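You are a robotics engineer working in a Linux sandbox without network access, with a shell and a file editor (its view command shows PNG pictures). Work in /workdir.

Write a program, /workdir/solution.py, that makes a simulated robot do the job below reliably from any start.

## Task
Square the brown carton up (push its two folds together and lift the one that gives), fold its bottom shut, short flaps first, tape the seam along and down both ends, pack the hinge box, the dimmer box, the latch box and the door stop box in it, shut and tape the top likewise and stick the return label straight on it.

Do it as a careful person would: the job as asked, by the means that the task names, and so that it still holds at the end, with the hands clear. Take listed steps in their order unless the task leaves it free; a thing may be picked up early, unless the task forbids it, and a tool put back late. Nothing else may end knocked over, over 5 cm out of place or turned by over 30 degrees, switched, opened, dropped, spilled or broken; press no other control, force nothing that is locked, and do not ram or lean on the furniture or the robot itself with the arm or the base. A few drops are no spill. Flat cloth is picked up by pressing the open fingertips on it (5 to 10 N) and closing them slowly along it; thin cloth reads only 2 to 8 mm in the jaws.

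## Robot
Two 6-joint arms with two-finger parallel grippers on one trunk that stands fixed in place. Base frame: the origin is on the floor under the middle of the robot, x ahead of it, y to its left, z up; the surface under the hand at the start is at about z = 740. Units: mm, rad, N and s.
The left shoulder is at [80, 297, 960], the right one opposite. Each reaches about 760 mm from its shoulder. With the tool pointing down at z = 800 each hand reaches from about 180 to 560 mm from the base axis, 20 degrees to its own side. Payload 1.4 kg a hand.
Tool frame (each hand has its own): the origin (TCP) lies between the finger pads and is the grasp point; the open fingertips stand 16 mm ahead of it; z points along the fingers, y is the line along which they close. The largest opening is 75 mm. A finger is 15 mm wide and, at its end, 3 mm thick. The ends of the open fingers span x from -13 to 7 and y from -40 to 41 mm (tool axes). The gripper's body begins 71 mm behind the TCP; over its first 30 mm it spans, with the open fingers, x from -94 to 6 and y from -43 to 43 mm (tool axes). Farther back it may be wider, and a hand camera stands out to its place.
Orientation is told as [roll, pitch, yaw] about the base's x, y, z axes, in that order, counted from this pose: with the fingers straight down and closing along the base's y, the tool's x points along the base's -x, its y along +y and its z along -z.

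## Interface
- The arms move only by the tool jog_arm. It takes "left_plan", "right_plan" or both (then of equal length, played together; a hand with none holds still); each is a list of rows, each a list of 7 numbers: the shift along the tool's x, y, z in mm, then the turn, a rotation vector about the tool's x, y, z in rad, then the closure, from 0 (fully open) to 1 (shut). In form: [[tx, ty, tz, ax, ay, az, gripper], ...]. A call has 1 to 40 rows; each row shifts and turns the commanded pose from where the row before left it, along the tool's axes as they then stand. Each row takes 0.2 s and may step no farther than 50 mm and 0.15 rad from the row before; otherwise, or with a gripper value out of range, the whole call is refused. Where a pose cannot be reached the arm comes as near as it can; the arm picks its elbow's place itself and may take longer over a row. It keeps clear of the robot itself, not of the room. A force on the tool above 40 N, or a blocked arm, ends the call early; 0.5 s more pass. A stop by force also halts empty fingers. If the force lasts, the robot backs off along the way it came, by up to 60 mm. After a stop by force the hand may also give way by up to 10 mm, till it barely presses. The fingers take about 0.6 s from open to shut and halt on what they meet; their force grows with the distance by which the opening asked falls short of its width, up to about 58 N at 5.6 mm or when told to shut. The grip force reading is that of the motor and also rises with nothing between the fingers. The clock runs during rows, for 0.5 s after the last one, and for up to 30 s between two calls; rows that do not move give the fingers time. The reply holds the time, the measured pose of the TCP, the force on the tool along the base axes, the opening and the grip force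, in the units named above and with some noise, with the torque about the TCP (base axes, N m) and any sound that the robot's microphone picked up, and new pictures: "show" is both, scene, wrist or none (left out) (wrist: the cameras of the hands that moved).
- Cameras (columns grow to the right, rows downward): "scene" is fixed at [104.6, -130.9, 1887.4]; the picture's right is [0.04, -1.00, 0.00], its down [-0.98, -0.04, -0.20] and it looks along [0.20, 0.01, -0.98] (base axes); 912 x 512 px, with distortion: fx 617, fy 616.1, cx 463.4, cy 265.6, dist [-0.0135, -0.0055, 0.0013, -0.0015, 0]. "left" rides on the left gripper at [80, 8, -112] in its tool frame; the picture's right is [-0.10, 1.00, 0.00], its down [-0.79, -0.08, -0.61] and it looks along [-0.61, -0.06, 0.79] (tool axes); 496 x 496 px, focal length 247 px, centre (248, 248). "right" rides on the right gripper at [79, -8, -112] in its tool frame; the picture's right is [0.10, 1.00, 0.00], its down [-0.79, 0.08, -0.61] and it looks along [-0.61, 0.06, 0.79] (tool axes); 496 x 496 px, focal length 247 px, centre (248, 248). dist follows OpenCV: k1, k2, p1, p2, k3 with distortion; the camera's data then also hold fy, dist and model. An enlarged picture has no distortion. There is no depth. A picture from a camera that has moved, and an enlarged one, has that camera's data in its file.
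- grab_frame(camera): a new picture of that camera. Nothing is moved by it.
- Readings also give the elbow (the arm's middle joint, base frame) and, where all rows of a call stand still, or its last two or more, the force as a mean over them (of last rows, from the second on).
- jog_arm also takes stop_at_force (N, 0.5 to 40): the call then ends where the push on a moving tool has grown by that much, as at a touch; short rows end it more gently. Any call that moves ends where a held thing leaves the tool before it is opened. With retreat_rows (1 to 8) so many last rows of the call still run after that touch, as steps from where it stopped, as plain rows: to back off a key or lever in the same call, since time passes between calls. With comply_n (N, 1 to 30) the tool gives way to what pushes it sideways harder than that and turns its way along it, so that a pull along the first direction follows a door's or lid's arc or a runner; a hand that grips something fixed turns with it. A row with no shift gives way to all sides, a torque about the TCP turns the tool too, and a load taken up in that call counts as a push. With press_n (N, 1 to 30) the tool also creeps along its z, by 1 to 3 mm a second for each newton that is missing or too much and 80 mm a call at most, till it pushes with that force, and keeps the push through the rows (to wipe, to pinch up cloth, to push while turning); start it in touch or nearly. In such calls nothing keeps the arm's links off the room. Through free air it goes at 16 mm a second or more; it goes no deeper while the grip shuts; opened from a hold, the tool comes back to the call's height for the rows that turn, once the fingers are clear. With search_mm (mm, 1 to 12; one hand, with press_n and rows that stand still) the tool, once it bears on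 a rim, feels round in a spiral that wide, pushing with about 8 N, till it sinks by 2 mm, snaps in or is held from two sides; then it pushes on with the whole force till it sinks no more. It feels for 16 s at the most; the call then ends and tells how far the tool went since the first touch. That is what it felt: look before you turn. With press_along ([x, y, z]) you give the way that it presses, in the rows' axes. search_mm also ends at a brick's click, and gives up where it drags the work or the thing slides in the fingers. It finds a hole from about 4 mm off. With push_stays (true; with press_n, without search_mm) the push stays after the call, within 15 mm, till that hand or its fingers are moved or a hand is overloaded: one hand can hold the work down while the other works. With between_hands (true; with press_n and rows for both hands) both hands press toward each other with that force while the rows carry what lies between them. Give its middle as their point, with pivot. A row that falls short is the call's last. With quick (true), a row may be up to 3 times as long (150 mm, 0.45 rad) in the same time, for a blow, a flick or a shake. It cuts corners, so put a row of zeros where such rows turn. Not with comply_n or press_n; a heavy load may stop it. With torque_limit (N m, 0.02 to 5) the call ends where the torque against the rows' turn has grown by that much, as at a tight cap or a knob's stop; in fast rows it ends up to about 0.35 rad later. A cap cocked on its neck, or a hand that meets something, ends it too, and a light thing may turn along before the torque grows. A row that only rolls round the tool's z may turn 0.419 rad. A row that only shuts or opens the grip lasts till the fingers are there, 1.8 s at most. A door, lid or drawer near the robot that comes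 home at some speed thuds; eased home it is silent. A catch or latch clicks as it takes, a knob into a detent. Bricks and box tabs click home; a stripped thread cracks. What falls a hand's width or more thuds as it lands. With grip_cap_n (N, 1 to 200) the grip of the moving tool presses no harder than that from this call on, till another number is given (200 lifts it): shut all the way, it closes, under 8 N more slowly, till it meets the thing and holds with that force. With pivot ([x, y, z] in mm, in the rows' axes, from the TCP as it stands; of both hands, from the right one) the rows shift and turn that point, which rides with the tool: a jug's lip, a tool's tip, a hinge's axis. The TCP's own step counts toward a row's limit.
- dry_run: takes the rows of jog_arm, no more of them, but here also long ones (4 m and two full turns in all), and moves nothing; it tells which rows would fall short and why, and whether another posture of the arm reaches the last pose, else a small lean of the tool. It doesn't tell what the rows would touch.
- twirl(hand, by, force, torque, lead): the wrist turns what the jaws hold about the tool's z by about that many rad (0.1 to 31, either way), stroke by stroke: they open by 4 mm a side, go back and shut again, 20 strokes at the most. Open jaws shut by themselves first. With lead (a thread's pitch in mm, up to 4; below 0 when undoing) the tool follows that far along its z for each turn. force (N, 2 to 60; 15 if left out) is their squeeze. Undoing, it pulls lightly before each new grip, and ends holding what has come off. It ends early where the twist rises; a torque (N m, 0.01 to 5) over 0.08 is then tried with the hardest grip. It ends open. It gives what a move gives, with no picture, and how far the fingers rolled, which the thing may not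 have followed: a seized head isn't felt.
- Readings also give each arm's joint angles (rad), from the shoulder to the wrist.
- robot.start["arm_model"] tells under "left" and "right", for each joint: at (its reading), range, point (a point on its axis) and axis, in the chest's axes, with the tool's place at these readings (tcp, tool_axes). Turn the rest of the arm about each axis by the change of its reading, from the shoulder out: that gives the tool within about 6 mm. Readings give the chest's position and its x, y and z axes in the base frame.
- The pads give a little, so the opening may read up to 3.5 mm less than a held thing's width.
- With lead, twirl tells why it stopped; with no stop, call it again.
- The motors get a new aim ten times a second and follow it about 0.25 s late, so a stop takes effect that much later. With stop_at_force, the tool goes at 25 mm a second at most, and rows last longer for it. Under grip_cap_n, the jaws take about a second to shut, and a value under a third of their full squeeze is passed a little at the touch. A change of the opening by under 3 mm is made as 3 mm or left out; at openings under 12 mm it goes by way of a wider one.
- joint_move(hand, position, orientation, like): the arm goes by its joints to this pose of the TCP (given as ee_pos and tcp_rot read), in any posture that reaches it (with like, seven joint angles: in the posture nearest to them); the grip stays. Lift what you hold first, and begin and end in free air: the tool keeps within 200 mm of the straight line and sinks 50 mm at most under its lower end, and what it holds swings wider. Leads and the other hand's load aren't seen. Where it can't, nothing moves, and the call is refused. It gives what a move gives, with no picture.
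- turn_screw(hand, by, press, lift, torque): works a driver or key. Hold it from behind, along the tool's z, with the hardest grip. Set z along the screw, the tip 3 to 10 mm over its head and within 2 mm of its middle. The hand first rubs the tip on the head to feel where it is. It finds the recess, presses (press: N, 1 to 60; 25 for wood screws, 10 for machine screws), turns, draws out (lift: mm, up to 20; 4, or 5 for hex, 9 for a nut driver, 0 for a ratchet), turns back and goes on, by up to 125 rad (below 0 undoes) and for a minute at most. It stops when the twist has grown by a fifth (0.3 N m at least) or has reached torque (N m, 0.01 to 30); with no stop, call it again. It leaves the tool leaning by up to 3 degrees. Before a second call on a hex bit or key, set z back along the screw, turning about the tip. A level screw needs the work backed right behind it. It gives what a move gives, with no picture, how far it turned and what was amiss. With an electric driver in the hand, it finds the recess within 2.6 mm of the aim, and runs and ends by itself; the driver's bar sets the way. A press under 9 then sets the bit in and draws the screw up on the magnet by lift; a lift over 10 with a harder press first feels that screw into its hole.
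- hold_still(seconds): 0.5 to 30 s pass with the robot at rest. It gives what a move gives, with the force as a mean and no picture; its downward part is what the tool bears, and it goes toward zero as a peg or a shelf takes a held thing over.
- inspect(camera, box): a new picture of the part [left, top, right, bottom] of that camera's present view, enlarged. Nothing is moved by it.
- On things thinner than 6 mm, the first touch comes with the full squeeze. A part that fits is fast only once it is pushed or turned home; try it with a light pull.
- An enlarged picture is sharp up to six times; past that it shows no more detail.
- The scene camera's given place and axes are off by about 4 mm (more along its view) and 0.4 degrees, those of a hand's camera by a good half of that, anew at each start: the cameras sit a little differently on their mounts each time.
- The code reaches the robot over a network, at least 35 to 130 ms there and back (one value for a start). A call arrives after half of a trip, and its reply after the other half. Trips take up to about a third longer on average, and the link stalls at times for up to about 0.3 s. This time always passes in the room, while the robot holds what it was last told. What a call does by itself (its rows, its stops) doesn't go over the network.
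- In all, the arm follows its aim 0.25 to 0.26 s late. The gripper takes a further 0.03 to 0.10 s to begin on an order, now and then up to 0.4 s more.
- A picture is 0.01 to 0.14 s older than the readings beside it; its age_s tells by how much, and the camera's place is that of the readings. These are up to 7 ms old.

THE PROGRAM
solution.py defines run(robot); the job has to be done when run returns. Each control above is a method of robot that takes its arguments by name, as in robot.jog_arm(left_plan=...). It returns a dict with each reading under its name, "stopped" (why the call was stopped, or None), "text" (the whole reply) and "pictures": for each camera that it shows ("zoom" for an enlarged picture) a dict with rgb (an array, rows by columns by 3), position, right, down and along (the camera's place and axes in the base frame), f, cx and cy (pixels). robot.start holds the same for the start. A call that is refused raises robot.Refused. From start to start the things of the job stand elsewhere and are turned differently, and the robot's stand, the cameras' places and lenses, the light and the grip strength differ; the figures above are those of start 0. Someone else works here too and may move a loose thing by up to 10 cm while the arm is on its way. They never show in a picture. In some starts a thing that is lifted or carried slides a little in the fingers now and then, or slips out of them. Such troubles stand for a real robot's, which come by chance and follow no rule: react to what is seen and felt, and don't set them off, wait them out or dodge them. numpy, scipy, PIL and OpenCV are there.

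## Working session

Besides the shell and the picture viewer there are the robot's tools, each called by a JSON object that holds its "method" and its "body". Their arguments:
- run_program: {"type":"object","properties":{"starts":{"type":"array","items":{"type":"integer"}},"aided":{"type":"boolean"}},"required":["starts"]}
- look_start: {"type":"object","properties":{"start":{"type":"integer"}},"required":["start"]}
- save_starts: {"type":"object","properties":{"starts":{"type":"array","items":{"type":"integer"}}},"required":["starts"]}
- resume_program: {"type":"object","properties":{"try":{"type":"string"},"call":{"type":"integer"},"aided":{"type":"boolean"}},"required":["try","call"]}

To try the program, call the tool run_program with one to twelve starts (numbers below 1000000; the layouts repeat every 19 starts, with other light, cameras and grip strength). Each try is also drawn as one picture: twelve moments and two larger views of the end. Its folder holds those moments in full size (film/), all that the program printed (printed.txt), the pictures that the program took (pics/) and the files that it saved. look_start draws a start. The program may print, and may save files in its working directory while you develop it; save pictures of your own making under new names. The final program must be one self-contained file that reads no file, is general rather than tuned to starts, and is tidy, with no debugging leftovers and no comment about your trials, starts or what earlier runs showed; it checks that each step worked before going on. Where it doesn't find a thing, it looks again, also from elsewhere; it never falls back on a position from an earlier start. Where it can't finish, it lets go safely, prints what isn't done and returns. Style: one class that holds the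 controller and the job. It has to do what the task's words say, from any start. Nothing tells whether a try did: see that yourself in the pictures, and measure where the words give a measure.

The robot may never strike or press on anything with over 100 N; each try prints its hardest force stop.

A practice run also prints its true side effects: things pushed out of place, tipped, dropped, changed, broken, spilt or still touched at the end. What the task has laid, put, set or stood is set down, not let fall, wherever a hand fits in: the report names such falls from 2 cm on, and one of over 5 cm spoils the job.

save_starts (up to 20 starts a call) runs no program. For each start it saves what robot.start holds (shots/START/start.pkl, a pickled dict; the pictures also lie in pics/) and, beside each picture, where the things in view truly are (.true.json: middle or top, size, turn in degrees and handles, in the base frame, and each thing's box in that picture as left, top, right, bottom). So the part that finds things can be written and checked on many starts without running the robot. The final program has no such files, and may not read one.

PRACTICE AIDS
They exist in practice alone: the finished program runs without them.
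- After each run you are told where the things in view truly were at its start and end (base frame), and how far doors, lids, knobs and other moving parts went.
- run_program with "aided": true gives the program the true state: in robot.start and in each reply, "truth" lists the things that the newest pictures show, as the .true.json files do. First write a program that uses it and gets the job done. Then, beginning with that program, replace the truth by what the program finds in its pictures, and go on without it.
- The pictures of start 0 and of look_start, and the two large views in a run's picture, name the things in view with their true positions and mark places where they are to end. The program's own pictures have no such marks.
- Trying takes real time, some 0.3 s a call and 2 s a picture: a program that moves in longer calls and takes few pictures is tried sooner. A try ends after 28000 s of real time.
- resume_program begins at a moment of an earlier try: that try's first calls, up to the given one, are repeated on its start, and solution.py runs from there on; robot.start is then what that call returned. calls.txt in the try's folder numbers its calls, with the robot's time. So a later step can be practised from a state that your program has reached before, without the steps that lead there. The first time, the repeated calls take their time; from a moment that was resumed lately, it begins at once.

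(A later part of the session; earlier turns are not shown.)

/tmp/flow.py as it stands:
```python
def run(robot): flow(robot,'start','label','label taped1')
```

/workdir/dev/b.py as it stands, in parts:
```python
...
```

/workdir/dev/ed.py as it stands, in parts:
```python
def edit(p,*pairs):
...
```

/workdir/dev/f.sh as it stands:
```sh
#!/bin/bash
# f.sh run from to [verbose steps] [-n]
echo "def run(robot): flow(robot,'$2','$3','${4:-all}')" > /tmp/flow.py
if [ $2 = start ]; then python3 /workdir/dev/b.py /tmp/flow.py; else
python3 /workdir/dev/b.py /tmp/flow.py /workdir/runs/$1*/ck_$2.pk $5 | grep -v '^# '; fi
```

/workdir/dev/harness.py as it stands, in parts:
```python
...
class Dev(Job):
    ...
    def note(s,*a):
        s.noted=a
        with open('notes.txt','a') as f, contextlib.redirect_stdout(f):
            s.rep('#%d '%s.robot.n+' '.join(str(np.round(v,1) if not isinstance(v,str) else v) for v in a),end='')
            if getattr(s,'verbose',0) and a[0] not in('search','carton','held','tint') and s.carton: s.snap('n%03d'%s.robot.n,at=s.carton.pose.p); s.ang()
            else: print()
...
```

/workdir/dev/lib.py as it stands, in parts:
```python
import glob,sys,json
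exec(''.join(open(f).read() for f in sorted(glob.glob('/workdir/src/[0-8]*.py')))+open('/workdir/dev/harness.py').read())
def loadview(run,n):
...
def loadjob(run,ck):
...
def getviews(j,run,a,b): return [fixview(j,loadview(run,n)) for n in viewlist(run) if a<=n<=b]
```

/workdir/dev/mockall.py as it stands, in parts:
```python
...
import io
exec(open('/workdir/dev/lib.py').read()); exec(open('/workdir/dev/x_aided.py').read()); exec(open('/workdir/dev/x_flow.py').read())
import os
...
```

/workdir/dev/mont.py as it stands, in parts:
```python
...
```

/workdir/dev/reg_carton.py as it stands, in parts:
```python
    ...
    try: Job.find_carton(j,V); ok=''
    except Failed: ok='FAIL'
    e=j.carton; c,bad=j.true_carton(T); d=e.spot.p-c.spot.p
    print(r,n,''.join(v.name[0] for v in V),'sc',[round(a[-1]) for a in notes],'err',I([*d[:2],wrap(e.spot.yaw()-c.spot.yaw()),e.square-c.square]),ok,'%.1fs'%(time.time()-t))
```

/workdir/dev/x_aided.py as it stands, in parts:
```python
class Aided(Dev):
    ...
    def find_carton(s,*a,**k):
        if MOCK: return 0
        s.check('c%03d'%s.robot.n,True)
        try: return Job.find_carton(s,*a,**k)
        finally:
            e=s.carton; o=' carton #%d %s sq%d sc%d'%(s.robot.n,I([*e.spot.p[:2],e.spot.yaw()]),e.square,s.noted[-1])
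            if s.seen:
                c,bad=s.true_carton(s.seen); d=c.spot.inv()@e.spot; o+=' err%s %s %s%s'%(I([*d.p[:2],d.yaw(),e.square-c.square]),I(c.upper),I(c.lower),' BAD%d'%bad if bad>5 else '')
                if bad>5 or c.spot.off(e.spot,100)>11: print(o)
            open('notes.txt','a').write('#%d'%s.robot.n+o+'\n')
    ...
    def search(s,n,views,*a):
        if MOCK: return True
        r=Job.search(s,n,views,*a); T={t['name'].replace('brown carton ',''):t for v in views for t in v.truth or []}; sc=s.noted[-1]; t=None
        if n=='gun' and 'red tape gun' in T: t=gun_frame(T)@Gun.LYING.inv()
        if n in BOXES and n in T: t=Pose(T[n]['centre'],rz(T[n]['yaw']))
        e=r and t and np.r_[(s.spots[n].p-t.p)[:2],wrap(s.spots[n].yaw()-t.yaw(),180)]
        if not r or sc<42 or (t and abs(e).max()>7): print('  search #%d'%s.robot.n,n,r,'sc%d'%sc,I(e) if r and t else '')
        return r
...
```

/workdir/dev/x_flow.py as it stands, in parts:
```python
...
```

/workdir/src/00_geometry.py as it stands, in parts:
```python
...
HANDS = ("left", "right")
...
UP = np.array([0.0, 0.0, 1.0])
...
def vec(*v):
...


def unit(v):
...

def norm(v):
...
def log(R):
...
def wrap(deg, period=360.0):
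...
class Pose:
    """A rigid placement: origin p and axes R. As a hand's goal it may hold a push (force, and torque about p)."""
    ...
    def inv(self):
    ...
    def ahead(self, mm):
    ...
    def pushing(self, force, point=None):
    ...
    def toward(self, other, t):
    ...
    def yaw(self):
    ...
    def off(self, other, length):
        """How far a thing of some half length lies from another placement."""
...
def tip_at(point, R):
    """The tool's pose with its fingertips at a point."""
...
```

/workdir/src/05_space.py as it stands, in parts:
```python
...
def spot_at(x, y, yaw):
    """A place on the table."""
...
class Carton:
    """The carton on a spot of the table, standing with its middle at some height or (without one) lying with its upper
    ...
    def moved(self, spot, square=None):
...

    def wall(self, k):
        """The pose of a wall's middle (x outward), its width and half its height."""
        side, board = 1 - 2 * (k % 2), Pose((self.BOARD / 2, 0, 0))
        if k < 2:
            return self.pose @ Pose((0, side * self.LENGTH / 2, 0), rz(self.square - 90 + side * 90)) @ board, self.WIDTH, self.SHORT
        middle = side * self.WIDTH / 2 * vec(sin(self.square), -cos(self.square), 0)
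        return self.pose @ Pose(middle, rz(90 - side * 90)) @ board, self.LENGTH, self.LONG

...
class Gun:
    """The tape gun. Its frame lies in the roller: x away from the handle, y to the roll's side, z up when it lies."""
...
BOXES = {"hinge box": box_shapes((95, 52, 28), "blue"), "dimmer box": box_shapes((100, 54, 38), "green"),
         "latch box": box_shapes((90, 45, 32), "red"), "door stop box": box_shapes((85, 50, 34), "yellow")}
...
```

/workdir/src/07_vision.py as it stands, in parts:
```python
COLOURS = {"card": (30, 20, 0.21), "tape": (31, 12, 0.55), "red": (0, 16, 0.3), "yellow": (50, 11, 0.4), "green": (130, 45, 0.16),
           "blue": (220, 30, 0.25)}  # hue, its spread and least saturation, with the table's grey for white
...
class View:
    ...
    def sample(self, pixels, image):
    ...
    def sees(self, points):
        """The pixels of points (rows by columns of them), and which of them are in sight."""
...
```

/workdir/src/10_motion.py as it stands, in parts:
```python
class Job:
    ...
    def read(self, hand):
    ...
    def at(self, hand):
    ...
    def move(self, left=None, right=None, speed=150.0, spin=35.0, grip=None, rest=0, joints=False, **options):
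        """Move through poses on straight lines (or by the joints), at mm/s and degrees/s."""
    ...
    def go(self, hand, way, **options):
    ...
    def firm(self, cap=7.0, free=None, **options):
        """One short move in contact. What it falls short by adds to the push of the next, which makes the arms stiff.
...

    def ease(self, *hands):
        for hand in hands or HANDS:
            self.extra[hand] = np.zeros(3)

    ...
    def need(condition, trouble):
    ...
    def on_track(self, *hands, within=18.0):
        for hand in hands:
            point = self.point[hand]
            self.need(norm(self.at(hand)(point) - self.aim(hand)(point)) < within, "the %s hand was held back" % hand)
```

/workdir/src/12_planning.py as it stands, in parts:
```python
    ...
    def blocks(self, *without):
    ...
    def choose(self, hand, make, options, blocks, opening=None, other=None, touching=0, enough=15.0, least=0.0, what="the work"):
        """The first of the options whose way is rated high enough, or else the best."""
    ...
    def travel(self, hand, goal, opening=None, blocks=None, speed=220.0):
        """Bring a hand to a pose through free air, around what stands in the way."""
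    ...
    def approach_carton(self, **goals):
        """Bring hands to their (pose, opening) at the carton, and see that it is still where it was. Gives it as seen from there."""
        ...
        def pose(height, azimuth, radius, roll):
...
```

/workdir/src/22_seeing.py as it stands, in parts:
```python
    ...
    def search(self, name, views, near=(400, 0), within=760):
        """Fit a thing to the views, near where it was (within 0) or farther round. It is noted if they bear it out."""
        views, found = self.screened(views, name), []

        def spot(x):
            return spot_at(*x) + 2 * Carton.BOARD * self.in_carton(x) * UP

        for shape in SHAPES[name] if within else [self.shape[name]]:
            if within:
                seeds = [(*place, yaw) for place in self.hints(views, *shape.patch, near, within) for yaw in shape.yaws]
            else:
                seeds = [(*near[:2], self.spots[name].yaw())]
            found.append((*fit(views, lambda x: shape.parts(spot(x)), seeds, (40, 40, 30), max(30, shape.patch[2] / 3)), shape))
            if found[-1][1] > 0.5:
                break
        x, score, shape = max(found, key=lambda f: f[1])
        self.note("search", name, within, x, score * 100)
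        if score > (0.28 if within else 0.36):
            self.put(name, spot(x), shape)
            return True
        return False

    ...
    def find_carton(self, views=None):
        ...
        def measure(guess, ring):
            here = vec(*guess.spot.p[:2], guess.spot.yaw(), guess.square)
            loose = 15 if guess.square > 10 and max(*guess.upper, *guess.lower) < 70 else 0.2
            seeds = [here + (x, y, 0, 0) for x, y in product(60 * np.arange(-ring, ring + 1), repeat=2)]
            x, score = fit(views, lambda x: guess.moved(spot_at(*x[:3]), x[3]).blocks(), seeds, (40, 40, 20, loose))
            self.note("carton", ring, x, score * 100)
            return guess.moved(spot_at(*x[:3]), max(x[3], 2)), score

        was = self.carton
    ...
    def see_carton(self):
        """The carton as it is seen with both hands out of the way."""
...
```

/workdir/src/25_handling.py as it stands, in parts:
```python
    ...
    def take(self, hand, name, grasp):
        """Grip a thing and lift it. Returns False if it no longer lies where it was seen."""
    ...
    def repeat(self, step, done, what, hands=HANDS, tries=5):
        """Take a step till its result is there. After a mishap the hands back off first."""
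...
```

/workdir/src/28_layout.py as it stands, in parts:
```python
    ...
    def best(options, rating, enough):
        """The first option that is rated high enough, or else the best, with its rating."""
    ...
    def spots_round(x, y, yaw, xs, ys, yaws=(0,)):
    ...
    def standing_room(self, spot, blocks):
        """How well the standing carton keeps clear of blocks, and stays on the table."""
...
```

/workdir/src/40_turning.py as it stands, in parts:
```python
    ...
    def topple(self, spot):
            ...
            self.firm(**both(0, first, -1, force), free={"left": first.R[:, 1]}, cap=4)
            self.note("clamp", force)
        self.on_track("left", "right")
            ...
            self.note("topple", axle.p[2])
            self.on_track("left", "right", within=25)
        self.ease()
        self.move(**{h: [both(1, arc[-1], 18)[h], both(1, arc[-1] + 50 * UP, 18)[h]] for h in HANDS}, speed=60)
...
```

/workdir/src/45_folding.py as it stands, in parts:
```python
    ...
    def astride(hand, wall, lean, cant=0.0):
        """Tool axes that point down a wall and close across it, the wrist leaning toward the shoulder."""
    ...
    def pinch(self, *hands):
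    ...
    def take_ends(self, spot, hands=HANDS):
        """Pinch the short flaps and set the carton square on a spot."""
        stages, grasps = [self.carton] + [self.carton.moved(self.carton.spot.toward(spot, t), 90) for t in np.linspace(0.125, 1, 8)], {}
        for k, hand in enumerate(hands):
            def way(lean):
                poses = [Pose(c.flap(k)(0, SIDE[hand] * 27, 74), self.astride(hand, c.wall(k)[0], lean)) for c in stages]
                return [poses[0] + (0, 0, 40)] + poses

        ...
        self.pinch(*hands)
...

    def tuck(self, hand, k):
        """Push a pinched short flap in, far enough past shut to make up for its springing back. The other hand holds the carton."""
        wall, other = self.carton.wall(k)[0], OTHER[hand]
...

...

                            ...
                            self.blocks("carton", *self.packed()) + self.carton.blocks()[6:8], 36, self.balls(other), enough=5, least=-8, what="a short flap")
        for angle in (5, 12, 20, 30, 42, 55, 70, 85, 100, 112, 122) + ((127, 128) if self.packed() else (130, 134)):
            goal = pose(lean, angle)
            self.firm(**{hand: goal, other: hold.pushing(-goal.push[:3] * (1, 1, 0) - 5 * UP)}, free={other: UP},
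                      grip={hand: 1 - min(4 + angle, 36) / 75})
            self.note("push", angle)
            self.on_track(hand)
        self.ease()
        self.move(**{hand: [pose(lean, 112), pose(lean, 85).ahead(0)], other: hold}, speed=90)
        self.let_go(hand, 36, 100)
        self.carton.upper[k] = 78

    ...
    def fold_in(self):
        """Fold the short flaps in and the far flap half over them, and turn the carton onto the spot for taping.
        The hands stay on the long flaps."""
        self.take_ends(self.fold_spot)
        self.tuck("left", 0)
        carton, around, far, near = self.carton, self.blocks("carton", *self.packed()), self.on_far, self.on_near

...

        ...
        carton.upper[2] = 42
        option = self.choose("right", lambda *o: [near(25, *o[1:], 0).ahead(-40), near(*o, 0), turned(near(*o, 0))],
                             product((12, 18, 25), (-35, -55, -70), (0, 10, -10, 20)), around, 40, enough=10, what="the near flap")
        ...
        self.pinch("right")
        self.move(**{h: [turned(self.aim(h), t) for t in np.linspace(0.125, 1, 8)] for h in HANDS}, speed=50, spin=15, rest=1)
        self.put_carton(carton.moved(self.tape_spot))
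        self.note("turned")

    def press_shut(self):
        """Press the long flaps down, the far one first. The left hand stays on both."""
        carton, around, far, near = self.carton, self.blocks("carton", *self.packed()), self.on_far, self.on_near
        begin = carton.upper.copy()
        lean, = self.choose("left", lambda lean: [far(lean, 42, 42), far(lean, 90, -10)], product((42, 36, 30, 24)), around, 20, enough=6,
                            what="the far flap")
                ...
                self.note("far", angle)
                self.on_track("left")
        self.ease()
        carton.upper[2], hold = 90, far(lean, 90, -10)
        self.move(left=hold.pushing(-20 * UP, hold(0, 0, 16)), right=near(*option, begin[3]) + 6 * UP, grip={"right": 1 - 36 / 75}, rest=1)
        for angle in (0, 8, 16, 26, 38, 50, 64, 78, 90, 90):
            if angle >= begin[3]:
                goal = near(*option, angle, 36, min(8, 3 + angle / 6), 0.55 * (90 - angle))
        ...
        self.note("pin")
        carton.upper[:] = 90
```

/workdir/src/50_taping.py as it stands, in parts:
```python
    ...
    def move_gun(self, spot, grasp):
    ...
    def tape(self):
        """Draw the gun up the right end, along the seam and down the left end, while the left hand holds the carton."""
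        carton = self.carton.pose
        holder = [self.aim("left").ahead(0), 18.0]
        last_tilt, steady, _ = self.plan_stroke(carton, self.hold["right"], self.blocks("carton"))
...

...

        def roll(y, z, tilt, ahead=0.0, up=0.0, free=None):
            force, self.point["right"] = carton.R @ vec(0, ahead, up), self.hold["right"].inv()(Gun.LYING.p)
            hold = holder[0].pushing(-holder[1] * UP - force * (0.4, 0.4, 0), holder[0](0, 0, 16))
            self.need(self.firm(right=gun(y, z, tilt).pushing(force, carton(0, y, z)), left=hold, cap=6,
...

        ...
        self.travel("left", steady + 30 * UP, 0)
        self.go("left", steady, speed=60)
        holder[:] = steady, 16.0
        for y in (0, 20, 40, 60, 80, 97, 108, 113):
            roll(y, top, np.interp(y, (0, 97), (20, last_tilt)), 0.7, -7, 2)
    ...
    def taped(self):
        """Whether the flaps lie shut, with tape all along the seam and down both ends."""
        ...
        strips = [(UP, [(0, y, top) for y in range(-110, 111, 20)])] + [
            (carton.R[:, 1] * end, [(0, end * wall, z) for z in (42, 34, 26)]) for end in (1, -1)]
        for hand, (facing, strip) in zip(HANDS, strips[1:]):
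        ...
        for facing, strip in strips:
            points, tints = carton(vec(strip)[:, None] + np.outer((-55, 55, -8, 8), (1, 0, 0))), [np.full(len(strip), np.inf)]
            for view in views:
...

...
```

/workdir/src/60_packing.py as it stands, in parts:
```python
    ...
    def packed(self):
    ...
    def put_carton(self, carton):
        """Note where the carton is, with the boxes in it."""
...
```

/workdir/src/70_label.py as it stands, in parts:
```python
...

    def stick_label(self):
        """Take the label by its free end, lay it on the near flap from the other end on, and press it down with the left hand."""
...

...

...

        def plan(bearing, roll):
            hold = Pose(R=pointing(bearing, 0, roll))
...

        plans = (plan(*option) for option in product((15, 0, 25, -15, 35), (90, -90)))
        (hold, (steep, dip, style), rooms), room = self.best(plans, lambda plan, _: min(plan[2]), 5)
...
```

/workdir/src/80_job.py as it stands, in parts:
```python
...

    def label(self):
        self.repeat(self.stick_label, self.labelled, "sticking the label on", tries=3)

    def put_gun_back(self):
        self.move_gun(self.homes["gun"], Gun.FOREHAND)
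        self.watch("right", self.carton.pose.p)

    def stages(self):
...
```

```bash
cd /workdir && cat dev/ed.py && cat > /tmp/e.py <<'E'
exec(open('/workdir/dev/ed.py').read())
edit('07',('"yellow": (50, 11, 0.4)','"yellow": (48, 12.5, 0.52)'))
edit('22',("""        if score > (0.28 if within else 0.36):
""","""        if name in BOXES and name in self.spots:
            x[2] = self.spots[name].yaw() + wrap(x[2] - self.spots[name].yaw(), 180)
        if score > (0.28 if within else 0.36):
"""))
edit('10',("""    def ease(self, *hands):""",'''    def resting(self, hand):
        """The hand's goal, shifted sideways to where its fingertips have come to rest."""
        aim = self.aim(hand).ahead(0)
        return aim + (self.at(hand)(0, 0, 16) - aim(0, 0, 16)) * (1, 1, 0)

    def ease(self, *hands):'''))
edit('45',("""        for k, hand in enumerate(hands):
            def way(lean):
""","""        for hand in hands:
            def way(lean, k=HANDS.index(hand)):
"""),
("""        for angle in (5, 12, 20, 30, 42, 55, 70, 85, 100, 112, 122) + ((127, 128) if self.packed() else (130, 134)):
            goal = pose(lean, angle)
""","""        angles = [a for a in (5, 12, 20, 30, 42, 55, 70, 85, 100, 112, 122) if a > self.carton.upper[k]]
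        if angles[0] > 30:
            self.travel(hand, pose(lean, angles[0]).ahead(0) + 50 * UP, 36)
        for angle in angles + ([127, 128] if self.packed() else [130, 134]):
            goal = pose(lean, angle)
"""),
("""            self.on_track(hand)
        self.ease()
""","""            self.on_track(hand)
            self.carton.upper[k] = max(0, angle - 52)
        self.ease()
"""),
('"""Push a pinched short flap in,','"""Push a short flap in,'),
(("        self.take_ends(self.fold_spot)\n","        option = self.choose(\"right\", lambda *o: [near(25"),'''        upright = [hand for hand, angle in zip(HANDS, self.carton.upper) if angle < 30]
        if upright:
            self.take_ends(self.fold_spot, upright)
        if self.carton.upper[0] < 75:
            self.tuck("left", 0)
        around, far, near = self.blocks("carton", *self.packed()), self.on_far, self.on_near

        def turned(pose, t=1.0, spot=self.tape_spot):
            turn = self.carton.spot.toward(spot, t) @ self.carton.spot.inv()
            return Pose(turn(pose.p), turn.R @ pose.R, np.r_[turn.R @ pose.push[:3], turn.R @ pose.push[3:]])

        def turn_to(spot, *hands):
            self.move(**{h: [turned(self.aim(h), t, spot) for t in np.linspace(0.125, 1, 8)] for h in hands}, speed=50, spin=15, rest=1)
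            self.put_carton(self.carton.moved(spot))

        lean, = self.choose("left", lambda lean: [far(lean, 0, 0), far(lean, 42, 42), turned(far(lean, 42, 42))],
                            product((42, 36, 30, 24)), around, 20, enough=6, what="the far flap")
        self.travel("left", far(lean, self.carton.upper[2], 0) + 45 * UP, 56)
        self.go("left", [far(lean, self.carton.upper[2], 0), far(lean, 0, 0)], speed=70)
        self.pinch("left")
        if not upright:
            turn_to(self.fold_spot, "left")
        carton = self.carton
        if carton.upper[1] < 75:
            self.tuck("right", 1)
        keel = self.keel(*self.choose("right", lambda cant: [self.keel(cant) + up * UP for up in (100, 0)], product((0, -8, -14)),
                                      around + carton.blocks()[6:8], 0, enough=4, least=-8, what="the short flaps"))
        self.travel("right", keel + 100 * UP, 0)
        self.point["right"] = keel.inv()(carton.pose(-22, 0, Carton.SHORT))
        for up, force in ((15, 0), (2, 2), (0, 3), (0, 3)):
            self.firm(right=(keel + up * UP).pushing(-force * UP, keel(self.point["right"])), cap=5)
            self.note("keel")
        self.go("left", [far(lean, angle, angle, 0, 6, 8) for angle in range(0, 43, 6)], speed=60, spin=25)
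        self.note("far")
        self.on_track("left")
        self.ease()
        self.go("right", [keel + 15 * UP, keel + 95 * UP])
        carton.upper[2], self.point["right"] = 42, vec(0, 0, 16)
'''),
("""        self.move(**{h: [turned(self.aim(h), t) for t in np.linspace(0.125, 1, 8)] for h in HANDS}, speed=50, spin=15, rest=1)
        self.put_carton(carton.moved(self.tape_spot))
""","""        turn_to(self.tape_spot, *HANDS)
"""),
("        begin = carton.upper.copy()\n","        begin = np.minimum(carton.upper, 50)\n"),
("""                self.on_track("left")
        self.ease()
        carton.upper[2], hold = 90, far(lean, 90, -10)
""","""                self.need(self.at("left").p[2] < goal.p[2] + 18, "the far flap jammed")
                carton.upper[2] = min(angle, 90)
        self.ease()
        hold = far(lean, 90, -10)
"""),
("""grip={"right": 1 - 36 / 75}, rest=1)
""","""grip={"right": 1 - 36 / 75}, rest=1)
        hold = self.resting("left")
"""),
("""                self.on_track("left", "right", within=25)
""","""                self.need(self.at("right").p[2] < goal.p[2] + 20, "the near flap jammed")
                carton.upper[3] = angle
"""),
("        carton.upper[:] = 90\n","        carton.upper[:2] = 90\n"))
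edit('50',('holder = [self.aim("left").ahead(0), 18.0]','holder = [self.resting("left"), 18.0]'),
("force * (0.4, 0.4, 0)","force * (0.5, 0.5, 0)"),
("""        self.go("left", steady, speed=60)
        holder[:] = steady, 16.0
""","""        self.go("left", [steady, steady.pushing(-16 * UP, steady(0, 0, 16))], speed=60)
        holder[:] = self.resting("left"), 16.0
"""),
(("            points, tints = carton(",None),'''            points, contrasts = carton(vec(strip)[:, None] + np.outer((-48, 48, -8, 8), (1, 0, 0))), [np.full(len(strip), np.nan)]
            for view in views:
                pixels, seen = view.sees(points)
                shades = np.log(view.sample(pixels, cv2.blur(view.rgb, (3, 3))) + 8.0)
                shades[~seen | (unit(view.pose.p - points) @ facing < 0.15)] = np.nan
                contrasts.append(np.fmax(*np.fmin.reduce(norm(shades[:, 2:, None] - shades[:, None, :2]), 2).T))
            self.note("tint", np.fmax.reduce(contrasts) * 100)
            bare += np.sum(np.fmax.reduce(contrasts) < 0.12)
        return bare < 2

    def seal(self):
        """Shut the upper flaps and tape them. Long flaps that are let go without tape spring back."""
        try:
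            if self.carton.upper[2] < 25:
                self.fold_in()
            self.press_shut()
            self.repeat(lambda: self.take("right", "gun", Gun.BACKHAND), lambda: self.carried["right"], "taking the tape gun", ["right"])
            self.tape()
            self.move_gun(self.rest, Gun.BACKHAND)
        finally:
            sprung = self.carton.moved(self.carton.spot)
            sprung.upper = np.clip(sprung.upper - (0, 0, 40, 40), 0, 80)
            self.carton, self.guesses = sprung, [self.carton] * int(self.carton.upper.min() > 85)
'''))
edit('70',('''    def stick_label(self):''','''    def swivel(self, spot):
        """Turn the shut carton to the left, with a push on each long wall."""
        stages, ways = [self.carton.moved(self.carton.spot.toward(spot, t)) for t in np.linspace(0, 1, 7)], {}
        for k, hand in enumerate(HANDS, 2):
            def way(lean):
                walls = [(stages[0], 22, 85), (stages[0], 22, 25), *[(c, 3, 25) for c in stages], (stages[-1], 22, 25), (stages[-1], 22, 85)]
                return [tip_at(c.wall(k)[0](gap, 85, up), self.astride(hand, c.wall(k)[0], lean)) for c, gap, up in walls]

            ways[hand] = way(*self.choose(hand, way, product((20, 32, 8, 44, -5)), self.blocks("carton", *BOXES), 0, enough=8, what="a turn"))
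        self.approach_carton(**{h: (ways[h][0], 0) for h in HANDS})
        self.move(**ways, speed=50, spin=20)
        self.put_carton(stages[-1])

    def stick_label(self):'''),
("product((15, 0, 25, -15, 35), (90, -90))","product((90, -90), (0, 12, -12, 24, -24))"),("def plan(bearing, roll)","def plan(roll, bearing)"))
edit('80',("""    def label(self):
""",'''    def label(self):
        """Turn the carton so that the right hand can lay the label along the seam, and stick it on."""
        here, around = self.carton.spot, self.blocks("table", "trunk", "carton", *BOXES)
        spot, _ = self.best(self.spots_round(450, -25, 100, range(-45, 61, 15), range(-20, 81, 20)),
                            lambda spot, _: min(self.standing_room(here.toward(spot, t), around) for t in (0.3, 0.6, 1)), 16)
        self.repeat(lambda: self.swivel(spot), lambda: self.see_carton().spot.yaw() > 90, "turning the carton")
'''))
s=open('/workdir/dev/x_aided.py').read()
s=s.replace("c.spot.off(e.spot,100)>11","c.spot.off(e.spot,100)>26").replace("abs(e).max()>7","abs(e).max()>28").replace("sc<42","sc<38")
open('/workdir/dev/x_aided.py','w').write(s)
E
python3 /tmp/e.py && python3 dev/mockall.py 8 1 3; python3 dev/mont.py 4 320 $(ls runs/071_start3/n12[4-8]*.png | tail -16)
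```

```text
def edit(p,*pairs):
    import glob
    p=p if '/' in p else glob.glob('/workdir/src/%s*'%p)[0]
    s=open(p).read()
    for a,b in pairs:
        if isinstance(a,tuple):
            i=s.index(a[0]); j=s.index(a[1],i) if a[1] else len(s); s=s[:i]+b+s[j:]
        else:
            assert a in s,(p,a); s=s.replace(a,b)
    open(p,'w').write(s)
== 8 666 s, cpu 8 ['spots (425,5,22) (455,-20,57) (405,85,18)', 'rest [ 340. -300.  740.] 50.0 15.0']
!!                                         ~~~~^^^^^^^^^^^^^^^^^^^^^^ |  File "<string>", line 7, in flow |  File "<string>", line 2005, in close |  File "<string>", line 1221, in repeat |Failed: shutting and taping did not succeed |
== 1 671 s, cpu 9 ['spots (425,5,22) (455,-20,57) (405,85,18)', 'rest [ 600. -200.  740.] 70.0 12.9']
!!                                         ~~~~^^^^^^^^^^^^^^^^^^^^^^ |  File "<string>", line 7, in flow |  File "<string>", line 2005, in close |  File "<string>", line 1221, in repeat |Failed: shutting and taping did not succeed |
== 3 675 s, cpu 8 ['spots (425,5,22) (455,-20,57) (405,85,18)', 'rest [ 360. -300.  740.] 50.0 15.0']
!!                                         ~~~~^^^^^^^^^^^^^^^^^^^^^^ |  File "<string>", line 7, in flow |  File "<string>", line 2005, in close |  File "<string>", line 1221, in repeat |Failed: shutting and taping did not succeed |
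```

View /tmp/m.png

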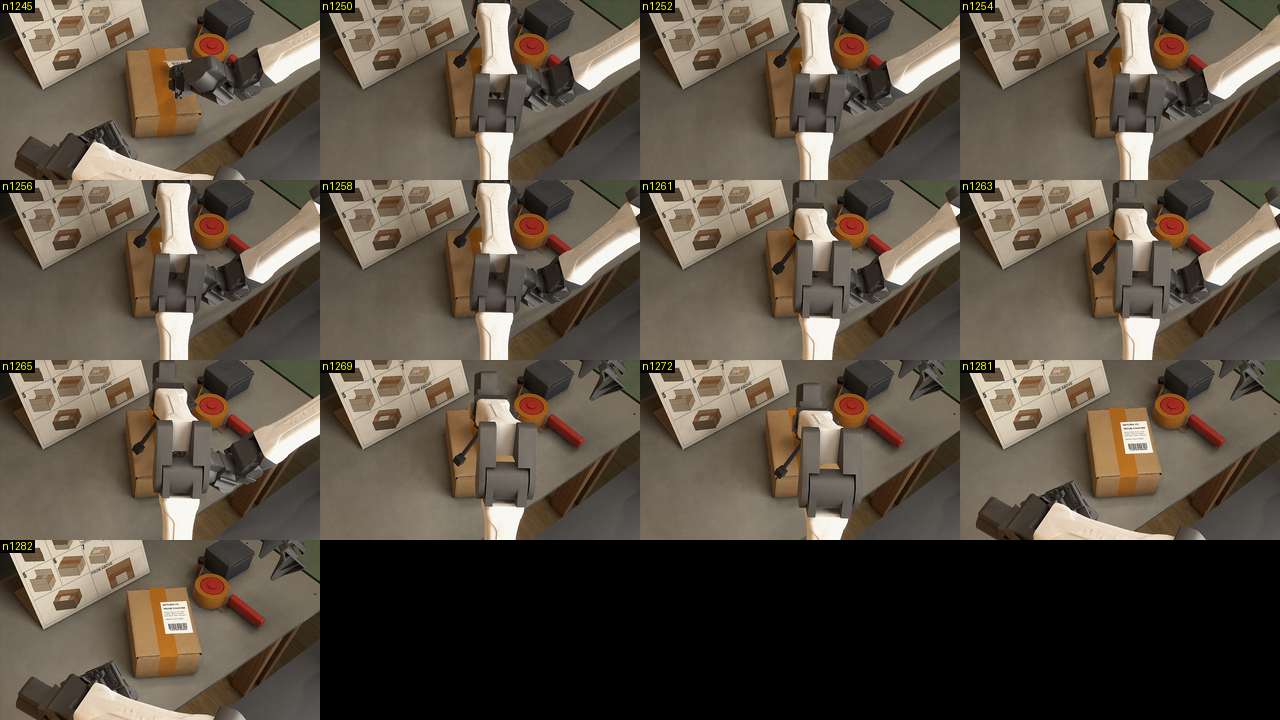

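```bash
cd /workdir && cat > /tmp/e.py <<'E'
exec(open('/workdir/dev/ed.py').read())
edit('50',(("            self.move_gun(self.rest, Gun.BACKHAND)\n        finally",None),'''        except Failed:
            self.carton, self.guesses = self.carton.sprung(), [self.carton] * int(self.carton.upper.min() > 85)
            raise
        self.guesses = [self.carton.sprung()]
        self.move_gun(self.rest, Gun.BACKHAND)
'''),(" Long flaps that are let go without tape spring back.",""))
edit('05',('''    def wall(self, k):''','''    def sprung(self):
        """The carton when its upper flaps are let go without tape."""
        return Carton(self.spot, self.height, self.square, np.clip(self.upper - (0, 0, 40, 40), 0, 80), self.lower)

    def wall(self, k):'''))
edit('22',("return guess.moved(spot_at(*x[:3]), max(x[3], 2)), score\n","return guess.moved(spot_at(*x[:3]), max(x[3], 2)), score - 0.04 * (guess is not was)\n"))
E
python3 /tmp/e.py && python3 dev/mockall.py 8 1 3; cat > /tmp/a.py <<'E'
exec(open('/workdir/dev/lib.py').read())
for run,n in (('071_start1',275),('071_start1',988),('071_start3',273),('071_start3',1194),('071_start8',271)):
    ck=max(int(f.split('_c')[-1][:-3]) for f in glob.glob(f'runs/{run}/ck_c[0-9]*.pk') if int(f.split('_c')[-1][:-3])<n)
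    j=loadjob(run,'c%03d'%ck); j.note=lambda *a:a[0]=='tint' and print(np.round(a[1]),end=' '); j.find_carton(getviews(j,run,ck+1,ck+3))
    j.see_carton=lambda:j.carton; j.watch=lambda *a,**k:0; j.views_of=lambda *a:getviews(j,run,n-2,n); print(j.taped())
E
python3 /tmp/a.py
```

```text
== 8 806 s, cpu 9 ['spots (425,5,22) (455,-20,57) (405,85,18)', 'rest [ 340. -300.  740.] 50.0 15.0', 'label 26 32 [-50  50   0] [ 9.1  5.5 15. ]']
== 1 827 s, cpu 9 ['spots (425,5,22) (455,-20,57) (405,85,18)', 'rest [ 600. -200.  740.] 70.0 12.9', 'shift latch box [425.3 404.7 740. ] -164.0 15.0', 'label 20 32 [-50  50   0] [15.   5.5 15. ]']
== 3 813 s, cpu 9 ['spots (425,5,22) (455,-20,57) (405,85,18)', 'rest [ 360. -300.  740.] 50.0 15.0', 'label 20 32 [-50  50   0] [15.   5.5 15. ]']
[82. 77. 81. 75. 80. 75. 67. 75. 72. 65. 63. 65.] [53. 12. 24.] [107. 114. 119.] True
[93. 85. 81. 82. 81. 83. 74. 74. 70. 86. 85. 88.] [87. 87. 83.] [68. 65. 58.] True
[93. 88. 80. 87. 88. 89. 87. 83. 84. 88. 89. 92.] [89. 88. 91.] [39. 27. 30.] True
[91. 90. 91. 93. 91. 94. 90. 81. 94. 88. 94. 89.] [91. 86. 87.] [nan nan nan] True
[91. 86. 84. 85. 87. 86. 82. 82. 77. 78. 78. 80.] [73. 21.  4.] [nan nan nan] True
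```

```bash
cd /workdir && cat > /tmp/e.py <<'E'
exec(open('/workdir/dev/ed.py').read())
edit('50',("for z in (42, 34, 26)","for z in (42, 34, 26, 20)"))
edit('/workdir/dev/harness.py',("if getattr(s,'verbose',0) and a[0]","if (getattr(s,'verbose',0) or a[0].startswith(('TROUBLE','STAGE','pin','turned','away'))) and a[0]"))
E
python3 /tmp/e.py; dev/f.sh 0 start label none
```

```text
(no output)
```

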